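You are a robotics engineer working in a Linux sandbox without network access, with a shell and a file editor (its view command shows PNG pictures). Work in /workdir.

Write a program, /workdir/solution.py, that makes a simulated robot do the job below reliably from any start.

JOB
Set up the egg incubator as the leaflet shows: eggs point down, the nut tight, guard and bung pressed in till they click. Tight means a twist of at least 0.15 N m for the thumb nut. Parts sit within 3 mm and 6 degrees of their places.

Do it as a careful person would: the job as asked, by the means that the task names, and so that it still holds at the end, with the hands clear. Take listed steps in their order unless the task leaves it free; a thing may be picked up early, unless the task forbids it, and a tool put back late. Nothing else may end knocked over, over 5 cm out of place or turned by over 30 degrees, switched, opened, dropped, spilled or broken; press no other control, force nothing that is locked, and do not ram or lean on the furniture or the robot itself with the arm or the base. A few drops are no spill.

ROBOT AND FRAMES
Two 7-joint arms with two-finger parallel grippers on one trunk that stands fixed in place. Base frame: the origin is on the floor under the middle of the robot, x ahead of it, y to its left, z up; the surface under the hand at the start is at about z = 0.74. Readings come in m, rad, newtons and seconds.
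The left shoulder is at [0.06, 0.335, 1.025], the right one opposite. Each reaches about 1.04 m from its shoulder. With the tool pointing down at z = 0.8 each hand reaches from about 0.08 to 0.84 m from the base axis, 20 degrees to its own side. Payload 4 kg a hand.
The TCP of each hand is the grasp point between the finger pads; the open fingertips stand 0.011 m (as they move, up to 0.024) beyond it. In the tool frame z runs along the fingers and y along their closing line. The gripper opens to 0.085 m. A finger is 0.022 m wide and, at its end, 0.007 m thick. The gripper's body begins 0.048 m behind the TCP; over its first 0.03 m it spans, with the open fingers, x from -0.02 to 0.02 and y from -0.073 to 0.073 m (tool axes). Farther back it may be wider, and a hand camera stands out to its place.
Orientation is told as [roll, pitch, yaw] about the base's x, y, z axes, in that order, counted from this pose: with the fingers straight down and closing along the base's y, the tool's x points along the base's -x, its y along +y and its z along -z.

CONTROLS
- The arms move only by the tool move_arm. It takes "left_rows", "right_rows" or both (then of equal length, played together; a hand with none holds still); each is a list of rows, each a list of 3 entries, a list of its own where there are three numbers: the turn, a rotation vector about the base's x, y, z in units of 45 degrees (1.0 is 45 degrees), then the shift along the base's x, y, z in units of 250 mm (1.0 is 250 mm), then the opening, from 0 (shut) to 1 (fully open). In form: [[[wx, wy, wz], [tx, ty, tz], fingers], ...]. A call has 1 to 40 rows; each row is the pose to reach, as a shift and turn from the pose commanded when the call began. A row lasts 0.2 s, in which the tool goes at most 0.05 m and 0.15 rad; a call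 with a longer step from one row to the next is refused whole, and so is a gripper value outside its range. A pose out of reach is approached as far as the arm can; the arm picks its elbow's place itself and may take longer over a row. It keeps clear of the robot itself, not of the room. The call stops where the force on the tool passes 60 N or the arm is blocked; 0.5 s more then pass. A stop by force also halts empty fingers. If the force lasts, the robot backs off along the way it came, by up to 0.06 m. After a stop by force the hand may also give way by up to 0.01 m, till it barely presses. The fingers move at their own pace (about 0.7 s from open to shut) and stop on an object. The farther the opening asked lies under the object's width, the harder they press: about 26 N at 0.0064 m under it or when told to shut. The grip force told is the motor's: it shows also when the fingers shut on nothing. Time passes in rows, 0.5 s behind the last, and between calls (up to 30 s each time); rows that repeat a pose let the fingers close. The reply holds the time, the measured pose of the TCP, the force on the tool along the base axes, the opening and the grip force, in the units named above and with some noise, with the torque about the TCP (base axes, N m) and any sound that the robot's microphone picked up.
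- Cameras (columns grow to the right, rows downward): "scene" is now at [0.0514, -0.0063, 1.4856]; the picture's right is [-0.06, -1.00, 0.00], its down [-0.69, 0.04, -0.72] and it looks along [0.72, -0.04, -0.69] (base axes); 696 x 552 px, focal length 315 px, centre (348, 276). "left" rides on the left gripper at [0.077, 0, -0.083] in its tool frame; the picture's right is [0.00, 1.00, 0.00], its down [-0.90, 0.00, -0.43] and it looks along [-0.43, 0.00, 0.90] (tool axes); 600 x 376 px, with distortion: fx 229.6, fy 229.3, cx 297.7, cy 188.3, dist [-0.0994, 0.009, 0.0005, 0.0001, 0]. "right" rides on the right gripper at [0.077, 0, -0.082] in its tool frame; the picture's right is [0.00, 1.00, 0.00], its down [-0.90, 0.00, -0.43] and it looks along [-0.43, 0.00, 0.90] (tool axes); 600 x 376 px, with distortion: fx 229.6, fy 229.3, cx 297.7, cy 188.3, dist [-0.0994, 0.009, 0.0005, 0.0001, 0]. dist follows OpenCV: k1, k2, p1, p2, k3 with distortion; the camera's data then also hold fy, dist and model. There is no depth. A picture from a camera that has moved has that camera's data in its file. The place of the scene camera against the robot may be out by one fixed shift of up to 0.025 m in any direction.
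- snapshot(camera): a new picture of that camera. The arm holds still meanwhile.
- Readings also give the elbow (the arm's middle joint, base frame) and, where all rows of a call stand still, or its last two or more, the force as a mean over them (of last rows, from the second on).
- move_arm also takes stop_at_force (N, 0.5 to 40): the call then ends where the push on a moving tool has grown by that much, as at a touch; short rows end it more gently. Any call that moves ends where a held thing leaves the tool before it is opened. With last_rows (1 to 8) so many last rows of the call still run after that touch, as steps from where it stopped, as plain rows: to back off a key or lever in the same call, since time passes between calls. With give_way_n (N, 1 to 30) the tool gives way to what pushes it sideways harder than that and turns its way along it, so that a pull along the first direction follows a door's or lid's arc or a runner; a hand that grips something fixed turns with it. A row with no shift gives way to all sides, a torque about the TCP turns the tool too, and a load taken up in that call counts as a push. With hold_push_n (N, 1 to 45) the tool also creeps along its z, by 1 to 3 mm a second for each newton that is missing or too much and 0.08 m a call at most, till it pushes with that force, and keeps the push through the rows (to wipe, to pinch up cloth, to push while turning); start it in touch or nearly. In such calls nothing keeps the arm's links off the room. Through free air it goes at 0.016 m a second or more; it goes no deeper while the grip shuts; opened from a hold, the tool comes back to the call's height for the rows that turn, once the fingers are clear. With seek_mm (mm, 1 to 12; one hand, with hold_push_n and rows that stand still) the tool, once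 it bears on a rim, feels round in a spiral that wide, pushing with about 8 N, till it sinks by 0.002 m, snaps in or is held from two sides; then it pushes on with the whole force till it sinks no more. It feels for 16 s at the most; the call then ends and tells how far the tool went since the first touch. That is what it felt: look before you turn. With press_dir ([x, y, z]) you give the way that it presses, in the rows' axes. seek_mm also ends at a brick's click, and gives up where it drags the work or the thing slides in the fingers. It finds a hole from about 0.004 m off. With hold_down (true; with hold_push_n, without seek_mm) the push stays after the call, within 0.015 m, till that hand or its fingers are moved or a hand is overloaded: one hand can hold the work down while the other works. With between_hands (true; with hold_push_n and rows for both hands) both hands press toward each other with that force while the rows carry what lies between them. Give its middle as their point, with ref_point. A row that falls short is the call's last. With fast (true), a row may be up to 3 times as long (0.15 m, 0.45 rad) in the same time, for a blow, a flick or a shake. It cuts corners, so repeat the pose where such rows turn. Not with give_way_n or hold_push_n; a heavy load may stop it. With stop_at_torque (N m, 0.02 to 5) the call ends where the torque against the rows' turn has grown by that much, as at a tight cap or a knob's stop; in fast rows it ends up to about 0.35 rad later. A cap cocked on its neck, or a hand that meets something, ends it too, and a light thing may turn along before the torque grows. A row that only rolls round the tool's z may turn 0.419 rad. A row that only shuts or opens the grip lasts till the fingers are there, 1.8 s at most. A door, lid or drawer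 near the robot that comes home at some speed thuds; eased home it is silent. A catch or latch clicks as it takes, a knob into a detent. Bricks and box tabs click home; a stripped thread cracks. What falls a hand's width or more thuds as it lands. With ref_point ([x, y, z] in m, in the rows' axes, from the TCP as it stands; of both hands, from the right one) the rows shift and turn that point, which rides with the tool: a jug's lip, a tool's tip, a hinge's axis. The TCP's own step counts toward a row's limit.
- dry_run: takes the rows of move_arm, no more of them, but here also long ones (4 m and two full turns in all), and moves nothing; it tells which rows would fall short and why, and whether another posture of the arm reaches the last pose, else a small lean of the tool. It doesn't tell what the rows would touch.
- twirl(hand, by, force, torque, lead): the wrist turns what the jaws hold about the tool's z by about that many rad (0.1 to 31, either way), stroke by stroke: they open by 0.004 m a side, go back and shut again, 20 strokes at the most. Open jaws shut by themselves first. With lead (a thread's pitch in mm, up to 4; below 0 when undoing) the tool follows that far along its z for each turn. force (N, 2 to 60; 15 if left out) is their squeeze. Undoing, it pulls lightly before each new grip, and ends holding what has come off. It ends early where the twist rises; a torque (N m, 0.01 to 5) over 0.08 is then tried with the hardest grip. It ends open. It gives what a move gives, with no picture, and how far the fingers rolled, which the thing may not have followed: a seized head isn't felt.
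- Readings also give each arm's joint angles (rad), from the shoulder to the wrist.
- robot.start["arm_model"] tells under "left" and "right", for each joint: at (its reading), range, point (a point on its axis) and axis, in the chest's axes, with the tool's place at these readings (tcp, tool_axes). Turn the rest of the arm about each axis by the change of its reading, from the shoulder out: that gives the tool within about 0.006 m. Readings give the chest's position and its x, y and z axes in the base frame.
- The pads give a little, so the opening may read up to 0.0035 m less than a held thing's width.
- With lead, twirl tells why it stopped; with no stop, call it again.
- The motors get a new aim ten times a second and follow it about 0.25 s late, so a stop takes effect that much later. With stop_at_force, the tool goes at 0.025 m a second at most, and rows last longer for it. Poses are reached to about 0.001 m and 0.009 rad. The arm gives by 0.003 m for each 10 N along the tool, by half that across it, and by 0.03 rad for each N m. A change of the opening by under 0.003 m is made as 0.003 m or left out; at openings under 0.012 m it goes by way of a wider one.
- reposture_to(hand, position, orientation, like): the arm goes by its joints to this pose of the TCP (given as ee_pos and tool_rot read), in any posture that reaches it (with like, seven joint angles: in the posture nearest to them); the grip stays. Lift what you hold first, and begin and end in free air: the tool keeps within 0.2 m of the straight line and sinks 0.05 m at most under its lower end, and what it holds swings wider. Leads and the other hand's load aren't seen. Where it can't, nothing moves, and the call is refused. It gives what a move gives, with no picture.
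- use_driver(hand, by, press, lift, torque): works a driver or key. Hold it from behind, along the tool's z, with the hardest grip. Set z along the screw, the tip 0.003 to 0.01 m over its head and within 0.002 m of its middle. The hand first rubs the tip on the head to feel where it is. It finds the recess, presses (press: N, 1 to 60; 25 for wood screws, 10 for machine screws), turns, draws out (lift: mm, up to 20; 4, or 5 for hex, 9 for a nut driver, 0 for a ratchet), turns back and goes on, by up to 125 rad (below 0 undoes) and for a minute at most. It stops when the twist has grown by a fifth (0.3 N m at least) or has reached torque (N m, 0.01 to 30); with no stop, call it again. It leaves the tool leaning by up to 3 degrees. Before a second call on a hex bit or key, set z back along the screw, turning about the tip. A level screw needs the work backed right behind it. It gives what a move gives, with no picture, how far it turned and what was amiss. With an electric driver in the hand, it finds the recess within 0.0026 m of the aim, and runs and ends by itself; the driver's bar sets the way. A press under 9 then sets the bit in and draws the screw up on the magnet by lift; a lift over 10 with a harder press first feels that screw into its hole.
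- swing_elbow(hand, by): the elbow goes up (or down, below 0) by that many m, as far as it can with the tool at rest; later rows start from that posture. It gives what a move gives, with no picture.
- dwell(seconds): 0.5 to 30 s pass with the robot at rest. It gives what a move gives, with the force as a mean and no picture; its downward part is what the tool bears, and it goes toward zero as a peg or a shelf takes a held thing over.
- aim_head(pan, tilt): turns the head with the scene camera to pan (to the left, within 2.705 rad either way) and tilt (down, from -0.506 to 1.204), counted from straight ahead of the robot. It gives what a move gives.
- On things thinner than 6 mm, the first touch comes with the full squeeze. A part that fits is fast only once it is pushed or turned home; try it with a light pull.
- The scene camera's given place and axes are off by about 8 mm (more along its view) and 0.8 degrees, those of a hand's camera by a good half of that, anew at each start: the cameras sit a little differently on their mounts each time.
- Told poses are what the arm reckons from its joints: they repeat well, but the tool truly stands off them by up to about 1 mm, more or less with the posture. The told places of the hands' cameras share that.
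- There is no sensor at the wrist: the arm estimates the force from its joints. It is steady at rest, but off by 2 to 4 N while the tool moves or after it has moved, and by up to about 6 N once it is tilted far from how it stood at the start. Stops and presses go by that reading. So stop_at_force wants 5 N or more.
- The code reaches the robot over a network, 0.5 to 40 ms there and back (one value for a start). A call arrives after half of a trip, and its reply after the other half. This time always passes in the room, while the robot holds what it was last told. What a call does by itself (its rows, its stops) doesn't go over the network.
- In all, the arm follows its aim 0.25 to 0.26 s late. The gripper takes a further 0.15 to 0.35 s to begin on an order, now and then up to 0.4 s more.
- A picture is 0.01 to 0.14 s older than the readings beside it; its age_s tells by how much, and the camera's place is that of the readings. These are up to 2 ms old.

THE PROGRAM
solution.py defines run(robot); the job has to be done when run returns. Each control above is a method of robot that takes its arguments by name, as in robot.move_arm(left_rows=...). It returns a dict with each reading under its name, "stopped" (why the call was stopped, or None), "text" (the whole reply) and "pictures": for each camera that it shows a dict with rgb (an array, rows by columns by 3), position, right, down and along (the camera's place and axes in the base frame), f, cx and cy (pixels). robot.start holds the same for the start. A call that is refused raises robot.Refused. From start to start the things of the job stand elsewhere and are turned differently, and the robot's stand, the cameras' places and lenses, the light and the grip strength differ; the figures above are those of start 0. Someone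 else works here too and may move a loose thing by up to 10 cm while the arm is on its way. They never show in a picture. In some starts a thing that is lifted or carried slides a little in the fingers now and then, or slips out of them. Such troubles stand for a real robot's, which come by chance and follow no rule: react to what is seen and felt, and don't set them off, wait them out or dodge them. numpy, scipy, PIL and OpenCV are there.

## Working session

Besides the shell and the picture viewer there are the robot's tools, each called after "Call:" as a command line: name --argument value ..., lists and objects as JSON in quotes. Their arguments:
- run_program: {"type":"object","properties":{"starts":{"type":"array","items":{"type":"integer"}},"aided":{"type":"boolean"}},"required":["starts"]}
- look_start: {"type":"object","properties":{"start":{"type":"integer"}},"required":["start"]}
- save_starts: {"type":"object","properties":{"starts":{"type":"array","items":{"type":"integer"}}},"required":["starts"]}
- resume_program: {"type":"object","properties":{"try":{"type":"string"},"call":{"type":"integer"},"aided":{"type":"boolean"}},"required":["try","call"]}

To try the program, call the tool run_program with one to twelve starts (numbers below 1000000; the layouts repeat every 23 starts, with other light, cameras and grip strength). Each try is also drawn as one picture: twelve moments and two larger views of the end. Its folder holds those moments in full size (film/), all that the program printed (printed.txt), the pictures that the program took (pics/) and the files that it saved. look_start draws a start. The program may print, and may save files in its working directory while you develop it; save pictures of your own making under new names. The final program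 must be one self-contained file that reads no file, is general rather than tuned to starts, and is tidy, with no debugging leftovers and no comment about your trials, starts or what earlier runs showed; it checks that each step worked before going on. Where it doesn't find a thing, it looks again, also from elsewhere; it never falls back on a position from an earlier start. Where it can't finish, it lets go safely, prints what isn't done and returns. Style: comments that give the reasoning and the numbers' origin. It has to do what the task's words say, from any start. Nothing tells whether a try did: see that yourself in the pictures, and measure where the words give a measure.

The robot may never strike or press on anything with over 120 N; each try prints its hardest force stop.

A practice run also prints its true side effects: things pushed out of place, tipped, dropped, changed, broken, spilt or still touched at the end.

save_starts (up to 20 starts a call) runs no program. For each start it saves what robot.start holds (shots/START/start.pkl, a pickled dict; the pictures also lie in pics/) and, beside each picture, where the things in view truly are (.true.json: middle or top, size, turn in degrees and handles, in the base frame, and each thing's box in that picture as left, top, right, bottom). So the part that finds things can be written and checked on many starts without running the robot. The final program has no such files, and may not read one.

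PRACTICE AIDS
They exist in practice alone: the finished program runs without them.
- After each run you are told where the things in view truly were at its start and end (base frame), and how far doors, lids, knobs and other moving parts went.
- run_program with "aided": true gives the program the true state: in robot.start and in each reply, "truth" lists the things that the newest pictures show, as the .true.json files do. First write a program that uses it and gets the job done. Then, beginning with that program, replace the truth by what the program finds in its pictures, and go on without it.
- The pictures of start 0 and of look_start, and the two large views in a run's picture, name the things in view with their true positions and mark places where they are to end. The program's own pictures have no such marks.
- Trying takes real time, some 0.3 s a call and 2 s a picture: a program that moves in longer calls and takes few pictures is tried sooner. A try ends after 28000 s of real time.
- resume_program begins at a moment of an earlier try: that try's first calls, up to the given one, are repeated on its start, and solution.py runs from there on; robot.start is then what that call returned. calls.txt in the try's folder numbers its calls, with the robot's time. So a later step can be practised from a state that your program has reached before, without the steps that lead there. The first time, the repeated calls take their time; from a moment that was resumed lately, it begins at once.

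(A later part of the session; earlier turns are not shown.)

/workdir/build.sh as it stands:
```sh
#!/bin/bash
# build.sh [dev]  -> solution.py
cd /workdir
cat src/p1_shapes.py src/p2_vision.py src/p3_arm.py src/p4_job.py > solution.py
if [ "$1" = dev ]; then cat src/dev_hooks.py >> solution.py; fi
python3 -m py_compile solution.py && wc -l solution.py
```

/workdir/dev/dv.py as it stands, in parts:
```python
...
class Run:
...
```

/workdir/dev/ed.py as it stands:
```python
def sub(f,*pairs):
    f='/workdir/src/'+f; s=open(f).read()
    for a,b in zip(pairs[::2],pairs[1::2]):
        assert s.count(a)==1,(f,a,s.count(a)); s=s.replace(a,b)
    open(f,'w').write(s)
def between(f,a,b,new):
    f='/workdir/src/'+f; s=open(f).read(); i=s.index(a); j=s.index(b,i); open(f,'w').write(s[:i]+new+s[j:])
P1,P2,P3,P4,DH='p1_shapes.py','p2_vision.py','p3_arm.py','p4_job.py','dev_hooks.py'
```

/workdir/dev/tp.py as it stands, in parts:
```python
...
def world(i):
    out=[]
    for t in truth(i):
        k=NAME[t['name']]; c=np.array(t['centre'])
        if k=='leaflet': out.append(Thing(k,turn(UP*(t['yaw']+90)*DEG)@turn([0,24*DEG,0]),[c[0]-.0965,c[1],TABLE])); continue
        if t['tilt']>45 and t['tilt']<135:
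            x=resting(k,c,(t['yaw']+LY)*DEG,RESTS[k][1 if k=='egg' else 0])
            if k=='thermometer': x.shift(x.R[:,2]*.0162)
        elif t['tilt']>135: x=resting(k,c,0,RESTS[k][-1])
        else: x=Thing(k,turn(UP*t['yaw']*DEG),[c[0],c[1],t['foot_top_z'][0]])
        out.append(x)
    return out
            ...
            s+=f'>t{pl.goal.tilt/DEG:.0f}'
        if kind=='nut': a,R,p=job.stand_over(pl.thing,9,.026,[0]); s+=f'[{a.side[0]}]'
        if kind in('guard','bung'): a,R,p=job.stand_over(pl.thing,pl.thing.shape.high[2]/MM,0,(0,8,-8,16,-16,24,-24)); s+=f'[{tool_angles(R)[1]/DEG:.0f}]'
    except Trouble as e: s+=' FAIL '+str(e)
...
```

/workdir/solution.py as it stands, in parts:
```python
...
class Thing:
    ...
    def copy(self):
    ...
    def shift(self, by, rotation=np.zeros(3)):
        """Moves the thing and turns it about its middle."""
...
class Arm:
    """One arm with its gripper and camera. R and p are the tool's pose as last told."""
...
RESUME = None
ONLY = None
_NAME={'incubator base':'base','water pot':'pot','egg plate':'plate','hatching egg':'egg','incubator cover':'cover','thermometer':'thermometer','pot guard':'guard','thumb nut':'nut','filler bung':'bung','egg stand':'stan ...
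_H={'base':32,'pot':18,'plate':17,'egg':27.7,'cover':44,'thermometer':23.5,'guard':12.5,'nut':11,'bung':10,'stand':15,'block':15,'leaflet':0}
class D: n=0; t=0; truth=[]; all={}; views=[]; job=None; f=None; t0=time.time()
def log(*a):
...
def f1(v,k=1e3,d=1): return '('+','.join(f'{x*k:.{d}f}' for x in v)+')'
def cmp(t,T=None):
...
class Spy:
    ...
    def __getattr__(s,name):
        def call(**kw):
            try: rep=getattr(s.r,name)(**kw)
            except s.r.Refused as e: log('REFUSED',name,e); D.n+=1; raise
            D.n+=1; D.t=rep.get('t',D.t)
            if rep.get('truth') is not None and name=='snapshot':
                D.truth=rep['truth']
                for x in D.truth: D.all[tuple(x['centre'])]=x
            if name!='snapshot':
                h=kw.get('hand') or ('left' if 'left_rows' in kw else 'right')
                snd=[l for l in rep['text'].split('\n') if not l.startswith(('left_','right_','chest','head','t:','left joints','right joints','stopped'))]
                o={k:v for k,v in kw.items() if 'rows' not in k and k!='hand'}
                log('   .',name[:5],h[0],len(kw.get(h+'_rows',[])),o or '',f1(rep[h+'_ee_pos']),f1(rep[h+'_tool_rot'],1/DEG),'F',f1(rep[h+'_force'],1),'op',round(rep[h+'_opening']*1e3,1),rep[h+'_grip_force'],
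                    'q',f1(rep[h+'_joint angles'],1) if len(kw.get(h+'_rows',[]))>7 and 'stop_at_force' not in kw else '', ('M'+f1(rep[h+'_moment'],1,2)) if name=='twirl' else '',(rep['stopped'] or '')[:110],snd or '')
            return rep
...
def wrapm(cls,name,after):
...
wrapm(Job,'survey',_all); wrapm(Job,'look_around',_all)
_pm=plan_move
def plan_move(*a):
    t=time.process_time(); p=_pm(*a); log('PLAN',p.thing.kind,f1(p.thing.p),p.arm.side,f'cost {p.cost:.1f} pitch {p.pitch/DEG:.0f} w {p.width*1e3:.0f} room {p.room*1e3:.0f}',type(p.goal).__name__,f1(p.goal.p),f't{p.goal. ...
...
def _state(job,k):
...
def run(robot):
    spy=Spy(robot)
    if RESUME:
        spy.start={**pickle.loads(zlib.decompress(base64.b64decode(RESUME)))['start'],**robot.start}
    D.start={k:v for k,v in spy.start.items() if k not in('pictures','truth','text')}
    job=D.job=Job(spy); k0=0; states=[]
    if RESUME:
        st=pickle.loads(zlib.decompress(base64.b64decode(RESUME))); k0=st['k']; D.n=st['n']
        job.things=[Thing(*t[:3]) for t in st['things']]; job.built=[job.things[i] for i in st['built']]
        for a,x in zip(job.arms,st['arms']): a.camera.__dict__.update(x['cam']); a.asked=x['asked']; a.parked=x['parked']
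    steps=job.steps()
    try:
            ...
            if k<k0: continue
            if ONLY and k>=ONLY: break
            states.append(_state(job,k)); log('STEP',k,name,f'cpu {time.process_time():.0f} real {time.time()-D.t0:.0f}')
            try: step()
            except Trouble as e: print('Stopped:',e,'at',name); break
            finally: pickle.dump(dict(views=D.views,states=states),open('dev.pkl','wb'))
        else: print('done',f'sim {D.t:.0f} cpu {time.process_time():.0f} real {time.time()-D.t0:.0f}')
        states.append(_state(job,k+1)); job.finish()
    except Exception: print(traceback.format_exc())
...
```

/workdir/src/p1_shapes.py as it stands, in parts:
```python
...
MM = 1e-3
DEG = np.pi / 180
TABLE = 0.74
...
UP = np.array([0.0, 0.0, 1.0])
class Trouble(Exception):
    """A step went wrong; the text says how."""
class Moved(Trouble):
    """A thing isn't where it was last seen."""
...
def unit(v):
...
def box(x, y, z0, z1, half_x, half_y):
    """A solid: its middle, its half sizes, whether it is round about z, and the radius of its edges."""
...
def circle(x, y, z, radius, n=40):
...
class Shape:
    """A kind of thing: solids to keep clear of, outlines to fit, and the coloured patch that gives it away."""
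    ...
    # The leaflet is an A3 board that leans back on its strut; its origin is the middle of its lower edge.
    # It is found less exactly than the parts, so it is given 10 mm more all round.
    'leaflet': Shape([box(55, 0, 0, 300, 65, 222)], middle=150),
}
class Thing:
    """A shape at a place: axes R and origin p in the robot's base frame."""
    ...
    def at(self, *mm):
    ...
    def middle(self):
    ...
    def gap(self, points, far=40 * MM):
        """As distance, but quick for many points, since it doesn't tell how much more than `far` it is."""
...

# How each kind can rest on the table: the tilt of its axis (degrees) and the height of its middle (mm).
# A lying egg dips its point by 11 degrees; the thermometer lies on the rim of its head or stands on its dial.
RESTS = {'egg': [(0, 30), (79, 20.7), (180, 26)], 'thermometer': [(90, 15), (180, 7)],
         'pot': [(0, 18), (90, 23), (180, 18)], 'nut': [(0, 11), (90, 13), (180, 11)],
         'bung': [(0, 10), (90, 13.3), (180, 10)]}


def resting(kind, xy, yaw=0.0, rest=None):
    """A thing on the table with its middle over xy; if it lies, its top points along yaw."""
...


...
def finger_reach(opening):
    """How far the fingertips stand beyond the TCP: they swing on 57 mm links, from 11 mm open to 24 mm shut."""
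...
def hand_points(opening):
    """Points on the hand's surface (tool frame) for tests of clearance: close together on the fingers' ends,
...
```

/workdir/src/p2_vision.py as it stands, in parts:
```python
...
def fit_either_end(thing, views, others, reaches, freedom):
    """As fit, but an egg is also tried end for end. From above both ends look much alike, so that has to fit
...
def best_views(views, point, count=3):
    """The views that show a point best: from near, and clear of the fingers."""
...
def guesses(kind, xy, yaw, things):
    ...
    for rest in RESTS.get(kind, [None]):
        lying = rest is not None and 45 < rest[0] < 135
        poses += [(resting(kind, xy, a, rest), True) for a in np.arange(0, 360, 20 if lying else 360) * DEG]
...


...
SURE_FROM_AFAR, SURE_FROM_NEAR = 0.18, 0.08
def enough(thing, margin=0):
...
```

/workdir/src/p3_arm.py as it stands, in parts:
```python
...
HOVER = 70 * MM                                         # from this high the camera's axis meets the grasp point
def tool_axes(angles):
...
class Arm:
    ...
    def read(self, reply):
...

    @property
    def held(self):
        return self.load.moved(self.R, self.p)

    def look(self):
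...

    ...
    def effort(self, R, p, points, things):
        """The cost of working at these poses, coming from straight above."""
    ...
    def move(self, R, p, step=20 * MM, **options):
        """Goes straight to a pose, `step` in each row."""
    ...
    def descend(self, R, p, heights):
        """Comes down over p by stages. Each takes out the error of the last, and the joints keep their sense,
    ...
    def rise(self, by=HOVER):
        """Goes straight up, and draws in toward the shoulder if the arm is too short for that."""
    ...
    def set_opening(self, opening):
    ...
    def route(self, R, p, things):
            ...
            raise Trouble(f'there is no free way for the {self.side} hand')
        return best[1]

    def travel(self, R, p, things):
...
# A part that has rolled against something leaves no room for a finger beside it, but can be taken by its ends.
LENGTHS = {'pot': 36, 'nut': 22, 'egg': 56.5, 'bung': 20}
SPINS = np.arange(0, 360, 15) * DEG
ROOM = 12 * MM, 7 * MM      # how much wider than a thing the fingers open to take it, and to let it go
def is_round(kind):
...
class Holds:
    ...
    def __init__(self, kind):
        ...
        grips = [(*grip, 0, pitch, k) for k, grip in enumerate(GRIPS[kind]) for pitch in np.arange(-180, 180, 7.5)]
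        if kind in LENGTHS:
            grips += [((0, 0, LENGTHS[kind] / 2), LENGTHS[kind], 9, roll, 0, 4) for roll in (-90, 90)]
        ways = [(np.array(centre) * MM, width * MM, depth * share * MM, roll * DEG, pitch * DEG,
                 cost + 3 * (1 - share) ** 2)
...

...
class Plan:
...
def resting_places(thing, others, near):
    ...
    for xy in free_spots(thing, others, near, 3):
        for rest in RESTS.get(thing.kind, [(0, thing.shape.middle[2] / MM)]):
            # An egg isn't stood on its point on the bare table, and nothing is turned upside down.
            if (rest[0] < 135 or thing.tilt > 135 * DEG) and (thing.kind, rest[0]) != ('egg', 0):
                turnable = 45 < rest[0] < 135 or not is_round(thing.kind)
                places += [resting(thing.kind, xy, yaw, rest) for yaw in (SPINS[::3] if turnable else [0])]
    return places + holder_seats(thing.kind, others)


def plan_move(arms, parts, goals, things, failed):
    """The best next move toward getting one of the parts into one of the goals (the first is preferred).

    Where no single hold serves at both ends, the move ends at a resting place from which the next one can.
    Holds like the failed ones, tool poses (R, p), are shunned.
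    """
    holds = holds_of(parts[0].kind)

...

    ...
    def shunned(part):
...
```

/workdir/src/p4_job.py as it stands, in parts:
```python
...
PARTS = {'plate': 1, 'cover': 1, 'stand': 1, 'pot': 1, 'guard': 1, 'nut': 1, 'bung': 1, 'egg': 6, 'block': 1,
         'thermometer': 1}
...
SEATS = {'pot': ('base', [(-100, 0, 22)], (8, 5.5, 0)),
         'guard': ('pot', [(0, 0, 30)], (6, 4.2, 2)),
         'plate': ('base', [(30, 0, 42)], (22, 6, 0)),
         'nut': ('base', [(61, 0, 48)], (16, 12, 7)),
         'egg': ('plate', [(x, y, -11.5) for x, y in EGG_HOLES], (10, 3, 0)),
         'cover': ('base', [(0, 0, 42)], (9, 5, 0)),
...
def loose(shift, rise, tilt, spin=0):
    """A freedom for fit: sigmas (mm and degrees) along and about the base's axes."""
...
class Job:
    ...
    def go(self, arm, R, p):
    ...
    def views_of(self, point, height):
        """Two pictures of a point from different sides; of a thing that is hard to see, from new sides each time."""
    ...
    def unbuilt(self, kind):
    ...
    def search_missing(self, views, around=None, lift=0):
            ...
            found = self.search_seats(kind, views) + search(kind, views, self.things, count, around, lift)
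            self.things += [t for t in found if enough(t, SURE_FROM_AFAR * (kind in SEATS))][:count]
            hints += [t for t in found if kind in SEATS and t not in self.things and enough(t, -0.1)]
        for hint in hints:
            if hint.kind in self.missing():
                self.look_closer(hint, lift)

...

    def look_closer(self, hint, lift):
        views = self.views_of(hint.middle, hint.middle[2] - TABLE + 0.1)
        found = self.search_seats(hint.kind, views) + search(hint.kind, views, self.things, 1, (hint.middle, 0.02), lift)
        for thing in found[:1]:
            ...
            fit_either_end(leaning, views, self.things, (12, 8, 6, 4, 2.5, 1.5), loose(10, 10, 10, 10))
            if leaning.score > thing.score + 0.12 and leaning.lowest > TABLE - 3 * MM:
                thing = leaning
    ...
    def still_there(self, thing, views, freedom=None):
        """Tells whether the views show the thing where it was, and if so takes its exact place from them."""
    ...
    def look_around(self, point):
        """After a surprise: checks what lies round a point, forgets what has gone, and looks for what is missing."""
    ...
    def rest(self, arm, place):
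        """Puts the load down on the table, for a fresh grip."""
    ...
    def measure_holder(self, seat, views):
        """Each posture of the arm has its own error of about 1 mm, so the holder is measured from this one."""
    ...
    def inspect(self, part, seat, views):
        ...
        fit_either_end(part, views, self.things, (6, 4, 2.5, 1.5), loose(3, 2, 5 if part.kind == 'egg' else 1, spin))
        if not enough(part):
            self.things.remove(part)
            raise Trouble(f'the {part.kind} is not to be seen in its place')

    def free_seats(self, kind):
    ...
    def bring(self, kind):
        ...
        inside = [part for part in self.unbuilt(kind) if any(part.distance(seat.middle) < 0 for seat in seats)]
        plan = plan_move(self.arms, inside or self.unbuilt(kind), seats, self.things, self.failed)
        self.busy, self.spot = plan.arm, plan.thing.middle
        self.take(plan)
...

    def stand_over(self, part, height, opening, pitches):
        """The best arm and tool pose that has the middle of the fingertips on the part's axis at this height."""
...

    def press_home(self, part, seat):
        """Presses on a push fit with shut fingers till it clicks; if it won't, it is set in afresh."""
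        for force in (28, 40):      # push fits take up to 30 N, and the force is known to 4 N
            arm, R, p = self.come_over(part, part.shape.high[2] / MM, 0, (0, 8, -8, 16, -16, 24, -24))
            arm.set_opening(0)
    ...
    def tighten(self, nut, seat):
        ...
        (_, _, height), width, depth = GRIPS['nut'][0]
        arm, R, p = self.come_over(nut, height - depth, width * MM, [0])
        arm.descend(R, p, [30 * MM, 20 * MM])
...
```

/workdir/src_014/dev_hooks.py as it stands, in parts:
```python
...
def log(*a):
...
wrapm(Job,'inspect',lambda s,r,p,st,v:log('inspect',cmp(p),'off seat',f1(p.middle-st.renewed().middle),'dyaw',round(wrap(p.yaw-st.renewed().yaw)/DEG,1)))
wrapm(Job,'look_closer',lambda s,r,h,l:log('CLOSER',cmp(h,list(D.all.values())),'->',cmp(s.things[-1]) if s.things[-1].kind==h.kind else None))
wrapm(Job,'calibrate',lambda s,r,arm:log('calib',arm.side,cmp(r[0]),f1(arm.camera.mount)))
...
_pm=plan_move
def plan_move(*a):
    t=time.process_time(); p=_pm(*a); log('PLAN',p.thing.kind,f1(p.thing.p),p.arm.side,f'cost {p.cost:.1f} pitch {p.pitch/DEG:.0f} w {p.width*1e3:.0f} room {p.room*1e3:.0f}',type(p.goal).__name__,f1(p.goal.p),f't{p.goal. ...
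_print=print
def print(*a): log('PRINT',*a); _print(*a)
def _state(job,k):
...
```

```bash
cd /workdir && cat > /tmp/e.py <<'E'
exec(open('/workdir/dev/ed.py').read())
between(P1,"# How each kind can rest on the table","def resting(",
"""# How each kind can rest on the table: the tilt of its axis (degrees) and the height of its middle (mm).
# The thermometer lies on the rim of its head or stands on its dial.
RESTS = {'egg': [(0, 30), (56, 23.2), (79, 20.5), (102, 21.2), (138, 24.5), (180, 26)],
         'thermometer': [(90, 15), (180, 7)], 'pot': [(0, 18), (90, 23), (180, 18)],
         'nut': [(0, 11), (90, 13), (180, 11)], 'bung': [(0, 10), (90, 13.3), (180, 10)]}


""")
sub(P1,"""    @property
    def lowest(self):
        return min(np.min(outline.points @ self.R[2]) for outline in self.shape.outlines) + self.p[2]
""","""    @property
    def points(self):
        return np.vstack([outline.points for outline in self.shape.outlines]) @ self.R.T + self.p
""")
sub(P2,"lying = rest is not None and 45 < rest[0] < 135","lying = rest is not None and 0 < rest[0] < 180")
sub(P3,"""LENGTHS = {'pot': 36, 'nut': 22, 'egg': 56.5, 'bung': 20}
""","""# Of the thermometer it is the ends of the head, with one finger above the stem.
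END_GRIPS = {'pot': ((0, 0, 18), 36, 9), 'nut': ((0, 0, 11), 22, 9), 'egg': ((0, 0, 28.5), 56.5, 9),
             'bung': ((0, 0, 10), 20, 9), 'thermometer': ((0, 0, 39.7), 13.5, -4)}
""",
"""        if kind in LENGTHS:
            grips += [((0, 0, LENGTHS[kind] / 2), LENGTHS[kind], 9, roll, 0, 4) for roll in (-90, 90)]
""","""        if kind in END_GRIPS:
            grips += [(*END_GRIPS[kind], roll, 0, 4) for roll in (-90, 90)]
""",
"""        for rest in RESTS.get(thing.kind, [(0, thing.shape.middle[2] / MM)]):
            # An egg isn't stood on its point on the bare table, and nothing is turned upside down.
            if (rest[0] < 135 or thing.tilt > 135 * DEG) and (thing.kind, rest[0]) != ('egg', 0):
                turnable = 45 < rest[0] < 135 or not is_round(thing.kind)
                places += [resting(thing.kind, xy, yaw, rest) for yaw in (SPINS[::3] if turnable else [0])]
""","""        for tilt, height in RESTS.get(thing.kind, [(0, thing.shape.middle[2] / MM)]):
            # It is put down upright, on its side, or as it is; but an egg isn't stood on its point on the bare table.
            if 75 < tilt <= 90 or (abs(tilt * DEG - thing.tilt) < 0.2 if tilt else thing.kind != 'egg'):
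                turnable = 0 < tilt < 180 or not is_round(thing.kind)
                places += [resting(thing.kind, xy, yaw, (tilt, height)) for yaw in (SPINS[::3] if turnable else [0])]
""",
"""    Holds like the failed ones, tool poses (R, p), are shunned.
""","""    Holds like the failed ones, tool poses (R, p), are shunned. There is no plan if no part can be taken.
""",
"""            return best
    raise Trouble(f'neither hand can take the {parts[0].kind} where it is')""","""            return best
    return None""")
sub(P1,"'leaflet': Shape([box(55, 0, 0, 300, 65, 222)], middle=150),","'leaflet': Shape([box(57, 0, 0, 300, 63, 222)], middle=150),",
"so it is given 10 mm more all round","so it is given 6 to 12 mm more all round")
sub(P4,"leaning.lowest > TABLE - 3 * MM","leaning.points[:, 2].min() > TABLE - 3 * MM",
"""            self.things += [t for t in found if enough(t, SURE_FROM_AFAR * (kind in SEATS))][:count]
""","""            # How an egg has fallen shows only from close by.
            self.things += [t for t in found if enough(t, SURE_FROM_AFAR * (kind in SEATS))
                            and not (kind == 'egg' and t.tilt > 0.5)][:count]
""",
"                self.look_closer(hint, lift)","                self.look_closer(hint, views, lift)",
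"""    def look_closer(self, hint, lift):
        views = self.views_of(hint.middle, hint.middle[2] - TABLE + 0.1)
""","""    def look_closer(self, hint, views, lift):
        views = self.views_of(hint.middle, hint.middle[2] - TABLE + 0.1) + best_views(views, hint.middle, 1)
""",
"""        if not enough(part):
            self.things.remove(part)
            raise Trouble(f'the {part.kind} is not to be seen in its place')
""","""        if part.kind == 'egg' and (part.tilt > 2.5 * DEG or part.score < 0.75):
            # From one side only, a tilt toward the camera is underrated.
            views = views + self.views_of(seat.middle, 0.16)
            self.measure_holder(seat, views)
            fit_either_end(part, views, self.things, (8, 6, 4, 2.5, 1.5), loose(3, 2, 12))
        if not enough(part):
            self.things.remove(part)
            raise Trouble(f'the {part.kind} is not to be seen in its place')
""",
"""        plan = plan_move(self.arms, inside or self.unbuilt(kind), seats, self.things, self.failed)
""","""        parts = inside or self.unbuilt(kind)
        plan = plan_move(self.arms, parts, seats, self.things, self.failed)
        if not plan:
            self.spot = parts[0].middle
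            if inside or not is_round(kind):
                raise Trouble(f'neither hand can take the {kind} where it is')
            return self.draw_out(parts[0])
""")
between(P4,"    def stand_over(self","    def press_home(",
'''    def stand_over(self, part, point, opening, pitches):
        """The best arm and tool pose that has the middle of the fingertips at a point of the part."""
        R = tool_axes([[0, pitch * DEG, spin] for pitch in pitches for spin in SPINS])
        # Leaning fingers touch with the lower edge of their 22 mm wide ends.
        p = point - R[..., 2] * finger_reach(opening) + R[..., 0] * 11 * MM * np.sign(R[:, 2:, 0].round(2))
        others = [thing for thing in self.things if thing is not part]
        cost = np.array([arm.effort(R, p, hand_points(opening), others) + 0.3 * arm.parked
                         + 10 * (1 + R[:, 2, 2]) for arm in self.arms])
        k, best = np.unravel_index(np.argmin(cost), cost.shape)
        if not np.isfinite(cost[k, best]):
            raise Trouble(f'neither hand reaches the {part.kind}')
        return self.arms[k], R[best], p[best] - part.p

    def come_over(self, part, point, opening, pitches=(0, 8, -8, 16, -16, 24, -24)):
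        """Brings a hand to hover over a point of a part; returns it with the pose to go down to."""
        arm, R, offset = self.stand_over(part, point, opening, pitches)
        self.busy, self.spot = arm, part.middle
        arm.asked = opening + ROOM[0]
        self.go(arm, R, part.p + offset + HOVER * UP)
        if not self.still_there(part, [arm.look()], loose(3, 0, 0)):
            raise Moved(f'the {part.kind} is not where it was')
        return arm, R, part.p + offset

    def draw_out(self, part):
        """Where no finger fits beside a part, the fingertips bear lightly on its top and draw it into the open."""
        points, ways = part.points, circle(0, 0, 0, 1, 24)
        ahead = points + ways[:, None, None] * np.array([5, 15, 30])[:, None, None] * MM
        room = np.min([thing.gap(ahead).min(2) for thing in self.things if thing is not part], 0).sum(1)
        way = ways[np.argmax(room + 8 * MM * ways @ unit(np.array([0.5, 0, TABLE]) - part.p))]
        top = points[points[:, 2] > points[:, 2].max() - 0.5 * MM].mean(0)
        arm, R, p = self.come_over(part, top, 0)
        arm.set_opening(0)
        arm.descend(R, p, [10 * MM, 4 * MM])
        arm.move(R, p - 6 * MM * UP, 1 * MM, stop_at_force=5)
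        # A part that rolls goes half as far as the fingers, and so stays under their 22 mm wide ends.
        arm.move(R, arm.p + 30 * MM * way, 2 * MM, hold_push_n=6)
        arm.rise()
        self.things.remove(part)
        self.look_around(part.middle)

''')
sub(P4,"self.come_over(part, part.shape.high[2] / MM, 0, (0, 8, -8, 16, -16, 24, -24))","self.come_over(part, part.at(0, 0, part.shape.high[2] / MM), 0)",
"self.come_over(nut, height - depth, width * MM, [0])","self.come_over(nut, nut.at(0, 0, height - depth), width * MM, [0])")
sub(DH,"lambda s,r,h,l:log('CLOSER'","lambda s,r,h,v,l:log('CLOSER'",
"t=time.process_time(); p=_pm(*a); log(","t=time.process_time(); p=_pm(*a)\n    if not p: log('PLAN none'); return p\n    log(")
E
python3 /tmp/e.py; sed -i 's/            pl=plan_move(\(.*\))$/            pl=plan_move(\1)\n            if not pl: raise Trouble("no plan")/' dev/tp.py dev/tp2.py; sed -i 's/job.stand_over(pl.thing,9,/job.stand_over(pl.thing,pl.thing.at(0,0,9),/; s/job.stand_over(pl.thing,pl.thing.shape.high\[2\]\/MM,/job.stand_over(pl.thing,pl.thing.at(0,0,pl.thing.shape.high[2]\/MM),/; s/RESTS\[k\]\[1 if/RESTS[k][2 if/' dev/tp.py
cat > dev/th.py <<'E'
exec(open('dev/dv.py').read().split("if __name__")[0])
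class Rob: 
    class Refused(Exception): pass
def load(run,k):
    st=next(s for s in Run(run).states if s['k']==k); r=Rob(); r.start=st['start']; job=Job(r)
    job.things=[Thing(*t[:3]) for t in st['things']]; job.built=[job.things[i] for i in st['built']]; return job
order=['pot','guard','plate','nut','egg','cover','bung','thermometer']
for run in sys.argv[1:]:
    job=load(run,1); s=run
    for k in order[:-1]:
        for _ in range(PARTS[k]):
            p=job.unbuilt(k)[0]; st=job.free_seats(k)[0]; p.R,p.p=st.R,st.p; job.built.append(p)
    th=job.unbuilt('thermometer')[0]
    for n in range(4):
        pl=plan_move(job.arms,[th],job.free_seats('thermometer'),job.things,[])
        if not pl: s+=' NONE'; break
        s+=f" {pl.arm.side[0].upper()}{pl.cost:.0f}/{pl.pitch/DEG:.0f}w{pl.width*1e3:.0f}"+('n' if pl.room<.01 else '')
        th.R,th.p=pl.goal.R,pl.goal.p
        if isinstance(pl.goal,Seat): break
        s+=f'>t{pl.goal.tilt/DEG:.0f}'
    print(s,flush=True)
E
python3 dev/th.py 016_start12 016_start22 013_start9 016_start14 016_start20
```

```text
016_start12 R19/0w14>t90 R7/-38w30
016_start22 R11/90w30>t90 R7/-38w30
013_start9 R11/-90w30>t90 R7/-45w30
016_start14 R13/-105w30>t90 R8/45w30
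016_start20 R12/-75w30>t90 R7/-45w30
```

```bash
cd /workdir && cat > /tmp/e.py <<'E'
exec(open('/workdir/dev/ed.py').read())
sub(DH,"ONLY = None\n","ONLY = None\nFAULT = None\n",
"""            try: rep=getattr(s.r,name)(**kw)
""","""            lose=False
            if name=='move_arm' and D.drop is not None and D.job.busy.load is not None and D.job.busy.side+'_rows' in kw:
                key=D.job.busy.side+'_rows'; rows=kw[key]
                if 'stop_at_force' in kw: D.drop=None
                elif D.drop<len(rows):
                    rows=(rows+[rows[-1]]*4)[:D.drop+4]
                    kw[key]=[[a,b,c if i<D.drop else min(1,c+0.2)] for i,(a,b,c) in enumerate(rows)]; lose=True; D.drop=None; log('FAULT drop',D.job.busy.load.kind)
                else: D.drop-=len(rows)
            try: rep=getattr(s.r,name)(**kw)
""",
"""            D.n+=1; D.t=rep.get('t',D.t)
""","""            D.n+=1; D.t=rep.get('t',D.t)
            if lose: rep=dict(rep,stopped='left the tool (dev)')
""",
"class D: n=0;","class D: drop=None; last=None; rng=np.random.default_rng(); n=0;",
"_pm=plan_move\n","""_rise=Arm.rise
def rise(self,by=HOVER):
    if FAULT and self.load is not None and D.last!=D.step:
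        D.last=D.step
        if D.rng.random()<FAULT['drop']: D.drop=int(D.rng.choice([1,2,2,3,3,4,5,7,9,11,14]))
        elif self.load.kind=='egg' and D.rng.random()<FAULT['tilt']: D.tilt=True
    return _rise(self,by)
Arm.rise=rise
D.tilt=False
_tf=Job.tool_for
def tool_for(self,arm,goal,spin,above=0):
    if D.tilt is True: a=D.rng.uniform(0,7); D.tilt=np.array([np.cos(a),np.sin(a),0])*D.rng.uniform(3,10)*DEG; log('FAULT tilt',f1(D.tilt,1/DEG))
    if D.tilt is not False: goal=goal.copy(); goal.shift(np.cross(D.tilt,UP*9*MM),D.tilt)
    return _tf(self,arm,goal,spin,above)
Job.tool_for=tool_for
_lg=Job.let_go
def let_go(self,arm): D.tilt=False; D.drop=None; return _lg(self,arm)
Job.let_go=let_go
wrapm(Job,'draw_out',lambda s,r,p:log('DRAWN',cmp(p)))
_pm=plan_move
""",
"            states.append(_state(job,k)); log('STEP'","            D.step=k; states.append(_state(job,k)); log('STEP'",
"            except Trouble as e: print('Stopped:',e,'at',name); break\n","""            except Trouble as e:
                print('Stopped:',e,'at',name)
                if not (FAULT and name.startswith('egg')): break
""")
E
python3 /tmp/e.py; cat > dev/fault.sh <<'E'
#!/bin/bash
cd /workdir; ./build.sh dev; sed -i "s/^FAULT = None/FAULT = dict(drop=$1,tilt=$2)/" solution.py
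E
chmod +x dev/fault.sh; dev/fault.sh 0.55 0.8
```

```text
1954 solution.py
```

Call:
run_program --starts '[12,22,24,27,30,38]' --aided true

```text
start 12: the program ran to its end; ended at 1048 s after 517 calls; force stops 0; side effects: none; picture: runs/017_start12/film.png
truly, at the start (base frame, m): incubator base middle [0.586, -0.143, 0.772], turned -90.0 degrees; water pot middle [0.449, -0.095, 0.758], turned -106.0 degrees; egg plate middle [0.454, -0.483, 0.757], turned 13.0 degrees; hatching egg middle [0.765, -0.069, 0.768], turned -136.0 degrees; hatching egg middle [0.711, -0.559, 0.768], turned 42.0 degrees; hatching egg middle [0.814, -0.474, 0.768], turned 1.0 degrees; hatching egg middle [0.462, -0.322, 0.768], turned -180.0 degrees; hatching egg middle [0.623, -0.428, 0.768], turned -118.0 degrees; hatching egg middle [0.816, -0.541, 0.768], turned -44.0 degrees; incubator cover middle [0.69, 0.218, 0.784], turned -172.0 degrees; thermometer middle [0.602, -0.555, 0.755], turned -33.0 degrees; pot guard middle [0.744, -0.191, 0.752], turned -37.0 degrees; thumb nut middle [0.746, -0.263, 0.751], turned 72.0 degrees; filler bung middle [0.48, 0.041, 0.75], turned 149.0 degrees; egg stand middle [0.71, -0.425, 0.755], turned -90.0 degrees
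truly, at the end (base frame, m): incubator base middle [0.586, -0.144, 0.772], turned -90.0 degrees; water pot middle [0.586, -0.044, 0.78], turned 180.0 degrees; egg plate middle [0.585, -0.174, 0.799], turned -90.0 degrees; hatching egg middle [0.552, -0.174, 0.798], turned 179.0 degrees; hatching egg middle [0.617, -0.112, 0.798], turned 88.0 degrees; hatching egg middle [0.553, -0.236, 0.798], turned 46.0 degrees; hatching egg middle [0.617, -0.174, 0.798], turned -60.0 degrees; hatching egg middle [0.617, -0.236, 0.798], turned 166.0 degrees; hatching egg middle [0.553, -0.112, 0.798], turned -60.0 degrees; incubator cover middle [0.586, -0.143, 0.826], turned -90.0 degrees; thermometer middle [0.586, -0.237, 0.839], turned 45.0 degrees; pot guard middle [0.586, -0.044, 0.804], turned -98.0 degrees; thumb nut middle [0.586, -0.205, 0.799], turned 22.0 degrees; filler bung middle [0.586, -0.043, 0.854], turned 73.0 degrees; thermometer block middle [0.64, -0.575, 0.755], turned -90.0 degrees
Setback: the guard slipped out of the fingers.
Setback: the nut slipped out of the fingers.
Setback: the egg slipped out of the fingers.
Setback: the egg slipped out of the fingers.
Setback: the egg slipped out of the fingers.
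Setback: the cover slipped out of the fingers.
Setback: the bung slipped out of the fingers.
Setback: the thermometer slipped out of the fingers.
done sim 1045 cpu 89 real 1149

start 22: the program ran to its end; ended at 1196 s after 592 calls; force stops 0; side effects: none; picture: runs/017_start22/film.png
truly, at the start (base frame, m): incubator base middle [0.579, -0.129, 0.772], turned -91.0 degrees; water pot middle [0.5, 0.138, 0.758], turned -10.0 degrees; egg plate middle [0.445, -0.475, 0.757], turned 157.0 degrees; hatching egg middle [0.777, -0.136, 0.768], turned -124.0 degrees; hatching egg middle [0.708, -0.58, 0.768], turned 105.0 degrees; hatching egg middle [0.766, -0.29, 0.768], turned -137.0 degrees; hatching egg middle [0.436, -0.278, 0.768], turned -15.0 degrees; hatching egg middle [0.77, -0.583, 0.768], turned 0.0 degrees; hatching egg middle [0.772, -0.216, 0.768], turned -110.0 degrees; incubator cover middle [0.726, 0.235, 0.784], turned -14.0 degrees; thermometer middle [0.604, -0.659, 0.755], turned 48.0 degrees; pot guard middle [0.625, 0.083, 0.752], turned 164.0 degrees; thumb nut middle [0.421, -0.145, 0.751], turned 131.0 degrees; filler bung middle [0.733, -0.074, 0.75], turned 78.0 degrees; egg stand middle [0.71, -0.425, 0.755], turned -90.0 degrees
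truly, at the end (base frame, m): incubator base middle [0.579, -0.129, 0.772], turned -91.0 degrees; water pot middle [0.581, -0.029, 0.78], turned -12.0 degrees; egg plate middle [0.579, -0.158, 0.799], turned -91.0 degrees; hatching egg middle [0.612, -0.097, 0.798], turned -138.0 degrees; hatching egg middle [0.611, -0.159, 0.798], turned 119.0 degrees; hatching egg middle [0.548, -0.096, 0.798], turned -92.0 degrees; hatching egg middle [0.547, -0.158, 0.798], turned 153.0 degrees; hatching egg middle [0.546, -0.22, 0.798], turned 59.0 degrees; hatching egg middle [0.61, -0.221, 0.798], turned -97.0 degrees; incubator cover middle [0.58, -0.128, 0.826], turned -91.0 degrees; thermometer middle [0.58, -0.224, 0.839], turned -106.0 degrees; pot guard middle [0.581, -0.029, 0.804], turned 172.0 degrees; thumb nut middle [0.579, -0.19, 0.799], turned -146.0 degrees; filler bung middle [0.581, -0.028, 0.854], turned -178.0 degrees; thermometer block middle [0.64, -0.575, 0.755], turned -90.0 degrees
Setback: the pot slipped out of the fingers.
Setback: the guard slipped out of the fingers.
Setback: the nut slipped out of the fingers.
Setback: the egg is not between the fingers.
Setback: the egg is not where it was.
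Setback: the egg slipped out of the fingers.
Setback: the egg slipped out of the fingers.
Setback: the egg slipped out of the fingers.
Setback: the egg slipped out of the fingers.
Setback: the bung slipped out of the fingers.
Setback: the thermometer slipped out of the fingers.
done sim 1192 cpu 113 real 1299

start 24: the program ran to its end; ended at 1562 s after 663 calls; force stops 0; side effects: none; picture: runs/017_start24/film.png
truly, at the start (base frame, m): incubator base middle [0.512, 0.098, 0.772], turned -3.0 degrees; water pot middle [0.339, 0.226, 0.758], turned -90.0 degrees; egg plate middle [0.392, -0.298, 0.757], turned -21.0 degrees; hatching egg middle [0.771, 0.066, 0.768], turned -138.0 degrees; hatching egg middle [0.709, -0.365, 0.768], turned 75.0 degrees; hatching egg middle [0.71, -0.082, 0.768], turned 156.0 degrees; hatching egg middle [0.792, -0.353, 0.768], turned 29.0 degrees; hatching egg middle [0.53, -0.036, 0.768], turned 109.0 degrees; hatching egg middle [0.479, -0.111, 0.768], turned 14.0 degrees; incubator cover middle [0.626, 0.46, 0.784], turned -34.0 degrees; thermometer middle [0.6, -0.056, 0.755], turned 127.0 degrees; pot guard middle [0.63, 0.251, 0.752], turned 136.0 degrees; thumb nut middle [0.7, 0.172, 0.751], turned -146.0 degrees; filler bung middle [0.47, 0.226, 0.75], turned 153.0 degrees; egg stand middle [0.71, -0.225, 0.755], turned -90.0 degrees
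truly, at the end (base frame, m): incubator base middle [0.512, 0.098, 0.772], turned -3.0 degrees; water pot middle [0.412, 0.102, 0.78], turned 92.0 degrees; egg plate middle [0.479, 0.003, 0.806], turned -9.0 degrees; hatching egg middle [0.771, 0.066, 0.768], turned -138.0 degrees; hatching egg middle [0.709, -0.365, 0.768], turned 75.0 degrees; hatching egg middle [0.71, -0.082, 0.768], turned 156.0 degrees; hatching egg middle [0.792, -0.353, 0.768], turned 29.0 degrees; hatching egg middle [0.535, -0.036, 0.768], turned 108.0 degrees; hatching egg middle [0.479, -0.111, 0.768], turned 14.0 degrees; incubator cover middle [0.626, 0.46, 0.784], turned -34.0 degrees; thermometer middle [0.6, -0.056, 0.755], turned 127.0 degrees; pot guard middle [0.412, 0.102, 0.804], turned 147.0 degrees; thumb nut middle [0.7, 0.172, 0.751], turned -146.0 degrees; filler bung middle [0.47, 0.226, 0.75], turned 153.0 degrees
Setback: the pot slipped out of the fingers.
Setback: the plate is not between the fingers.
Setback: the plate slipped out of the fingers.
Setback: the plate was not found.
Setback: the plate was not found.
Setback: the plate was not found.
Setback: the plate was not found.
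Setback: the plate was not found.
Setback: the plate was not found.
Setback: the plate was not found.
Setback: the plate was not found.
Setback: the plate was not found.
Setback: the plate was not found.
Stopped: the plate was not found at the egg plate

start 27: the program ran to its end; ended at 1070 s after 550 calls; force stops 0; side effects: none; picture: runs/017_start27/film.png
truly, at the start (base frame, m): incubator base middle [0.585, -0.054, 0.772], turned -91.0 degrees; water pot middle [0.418, 0.023, 0.758], turned -34.0 degrees; egg plate middle [0.561, -0.329, 0.757], turned -86.0 degrees; hatching egg middle [0.809, -0.315, 0.768], turned 69.0 degrees; hatching egg middle [0.439, -0.203, 0.768], turned -23.0 degrees; hatching egg middle [0.743, -0.119, 0.768], turned -31.0 degrees; hatching egg middle [0.67, -0.544, 0.768], turned -38.0 degrees; hatching egg middle [0.545, -0.483, 0.768], turned 66.0 degrees; hatching egg middle [0.793, -0.466, 0.768], turned 22.0 degrees; incubator cover middle [0.519, 0.331, 0.784], turned 102.0 degrees; thermometer middle [0.504, -0.564, 0.755], turned 100.0 degrees; pot guard middle [0.379, -0.064, 0.752], turned -51.0 degrees; thumb nut middle [0.454, -0.08, 0.751], turned -174.0 degrees; filler bung middle [0.761, 0.109, 0.75], turned 172.0 degrees; thermometer block middle [0.64, -0.475, 0.755], turned -90.0 degrees; egg stand middle [0.71, -0.325, 0.755], turned -90.0 degrees
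truly, at the end (base frame, m): incubator base middle [0.585, -0.053, 0.772], turned -91.0 degrees; water pot middle [0.587, 0.047, 0.78], turned -3.0 degrees; egg plate middle [0.585, -0.083, 0.799], turned -91.0 degrees; hatching egg middle [0.554, -0.021, 0.798], turned -172.0 degrees; hatching egg middle [0.618, -0.021, 0.798], turned 95.0 degrees; hatching egg middle [0.552, -0.145, 0.798], turned 4.0 degrees; hatching egg middle [0.617, -0.083, 0.798], turned -40.0 degrees; hatching egg middle [0.553, -0.083, 0.798], turned 171.0 degrees; hatching egg middle [0.616, -0.145, 0.798], turned 172.0 degrees; incubator cover middle [0.585, -0.054, 0.826], turned -91.0 degrees; thermometer middle [0.584, -0.149, 0.839], turned -167.0 degrees; pot guard middle [0.587, 0.047, 0.804], turned 84.0 degrees; thumb nut middle [0.584, -0.114, 0.799], turned 81.0 degrees; filler bung middle [0.587, 0.046, 0.854], turned 80.0 degrees; thermometer block middle [0.64, -0.475, 0.755], turned -90.0 degrees
Setback: the nut slipped out of the fingers.
Setback: the egg slipped out of the fingers.
Setback: the egg slipped out of the fingers.
Setback: the egg slipped out of the fingers.
Setback: the cover slipped out of the fingers.
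done sim 1066 cpu 97 real 1158

start 30: the program ran to its end; ended at 1192 s after 577 calls; force stops 0; side effects: none; picture: runs/017_start30/film.png
truly, at the start (base frame, m): incubator base middle [0.585, -0.1, 0.772], turned -90.0 degrees; water pot middle [0.42, 0.15, 0.758], turned 19.0 degrees; egg plate middle [0.403, -0.117, 0.757], turned 93.0 degrees; hatching egg middle [0.822, -0.396, 0.768], turned 30.0 degrees; hatching egg middle [0.761, -0.202, 0.768], turned 42.0 degrees; hatching egg middle [0.553, -0.419, 0.768], turned -143.0 degrees; hatching egg middle [0.767, -0.034, 0.768], turned 31.0 degrees; hatching egg middle [0.757, -0.482, 0.768], turned 31.0 degrees; hatching egg middle [0.563, -0.286, 0.768], turned -49.0 degrees; incubator cover middle [0.634, 0.345, 0.784], turned -11.0 degrees; thermometer middle [0.509, -0.529, 0.755], turned -170.0 degrees; pot guard middle [0.662, 0.148, 0.752], turned -122.0 degrees; thumb nut middle [0.578, 0.078, 0.751], turned -109.0 degrees; filler bung middle [0.735, -0.104, 0.75], turned 9.0 degrees; egg stand middle [0.697, -0.362, 0.755], turned -95.0 degrees
truly, at the end (base frame, m): incubator base middle [0.585, -0.101, 0.772], turned -90.0 degrees; water pot middle [0.585, -0.001, 0.78], turned -116.0 degrees; egg plate middle [0.585, -0.131, 0.799], turned -90.0 degrees; hatching egg middle [0.553, -0.193, 0.798], turned 67.0 degrees; hatching egg middle [0.617, -0.193, 0.798], turned -106.0 degrees; hatching egg middle [0.553, -0.13, 0.798], turned 165.0 degrees; hatching egg middle [0.618, -0.069, 0.798], turned 120.0 degrees; hatching egg middle [0.554, -0.068, 0.798], turned 165.0 degrees; hatching egg middle [0.617, -0.131, 0.798], turned 59.0 degrees; incubator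 cover middle [0.585, -0.1, 0.826], turned -90.0 degrees; thermometer middle [0.585, -0.195, 0.839], turned 43.0 degrees; pot guard middle [0.585, -0.001, 0.804], turned 71.0 degrees; thumb nut middle [0.585, -0.162, 0.799], turned 64.0 degrees; filler bung middle [0.586, 0.0, 0.854], turned -173.0 degrees; thermometer block middle [0.64, -0.525, 0.755], turned -90.0 degrees
Setback: the guard slipped out of the fingers.
Setback: the plate slipped out of the fingers.
Setback: the egg slipped out of the fingers.
Setback: the egg slipped out of the fingers.
Setback: the egg slipped out of the fingers.
Setback: the egg slipped out of the fingers.
Setback: the bung slipped out of the fingers.
Setback: the bung is not where it was.
Setback: the thermometer slipped out of the fingers.
Setback: the thermometer is not between the fingers.
done sim 1187 cpu 110 real 1311

start 38: the program ran to its end; ended at 3323 s after 1477 calls; force stops 0; side effects: none; picture: runs/017_start38/film.png
truly, at the start (base frame, m): incubator base middle [0.673, -0.061, 0.772], turned 99.0 degrees; water pot middle [0.662, 0.139, 0.758], turned 165.0 degrees; egg plate middle [0.417, -0.339, 0.757], turned 173.0 degrees; hatching egg middle [0.507, -0.134, 0.768], turned 164.0 degrees; hatching egg middle [0.832, -0.32, 0.768], turned 65.0 degrees; hatching egg middle [0.748, -0.394, 0.78], turned -86.0 degrees; hatching egg middle [0.428, -0.166, 0.768], turned 12.0 degrees; hatching egg middle [0.536, -0.464, 0.768], turned -169.0 degrees; hatching egg middle [0.734, -0.498, 0.768], turned -151.0 degrees; incubator cover middle [0.673, 0.366, 0.784], turned -132.0 degrees; thermometer middle [0.925, -0.371, 0.755], turned 34.0 degrees; pot guard middle [0.509, -0.021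, 0.752], turned -36.0 degrees; thumb nut middle [0.422, 0.157, 0.751], turned -56.0 degrees; filler bung middle [0.504, 0.133, 0.75], turned 12.0 degrees; egg stand middle [0.712, -0.334, 0.755], turned -86.0 degrees; thermometer block middle [0.64, -0.475, 0.755], turned -90.0 degrees
truly, at the end (base frame, m): incubator base middle [0.673, -0.061, 0.772], turned 99.0 degrees; water pot middle [0.689, -0.16, 0.78], turned -171.0 degrees; egg plate middle [0.668, -0.032, 0.799], turned 99.0 degrees; hatching egg middle [0.637, -0.036, 0.798], turned -142.0 degrees; hatching egg middle [0.691, 0.035, 0.798], turned 127.0 degrees; hatching egg middle [0.709, -0.088, 0.798], turned -66.0 degrees; hatching egg middle [0.627, 0.025, 0.798], turned -112.0 degrees; hatching egg middle [0.646, -0.098, 0.798], turned -109.0 degrees; hatching egg middle [0.7, -0.027, 0.798], turned 174.0 degrees; incubator cover middle [0.674, -0.061, 0.826], turned 99.0 degrees; thermometer middle [0.925, -0.371, 0.755], turned 34.0 degrees; pot guard middle [0.689, -0.16, 0.804], turned -86.0 degrees; thumb nut middle [0.664, -0.001, 0.799], turned 135.0 degrees; filler bung middle [0.69, -0.16, 0.854], turned -160.0 degrees; thermometer block middle [0.64, -0.475, 0.755], turned -90.0 degrees
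Setback: the pot slipped out of the fingers.
Setback: the nut slipped out of the fingers.
Setback: the nut is not between the fingers.
Setback: the nut is not between the fingers.
Setback: the nut is not between the fingers.
Setback: the nut was not found.
Setback: the egg slipped out of the fingers.
Setback: the egg slipped out of the fingers.
Setback: the egg slipped out of the fingers.
Setback: the egg slipped out of the fingers.
Setback: the thermometer is not where it was.
Setback: the thermometer was not found.
Setback: the thermometer is not where it was.
Setback: the thermometer was not found.
Setback: the thermometer was not found.
Setback: the thermometer was not found.
Setback: the thermometer was not found.
Setback: the thermometer was not found.
Setback: the thermometer is not where it was.
Setback: the thermometer was not found.
Setback: the thermometer was not found.
Setback: the thermometer is not where it was.
Stopped: the thermometer is not where it was at the thermometer
```

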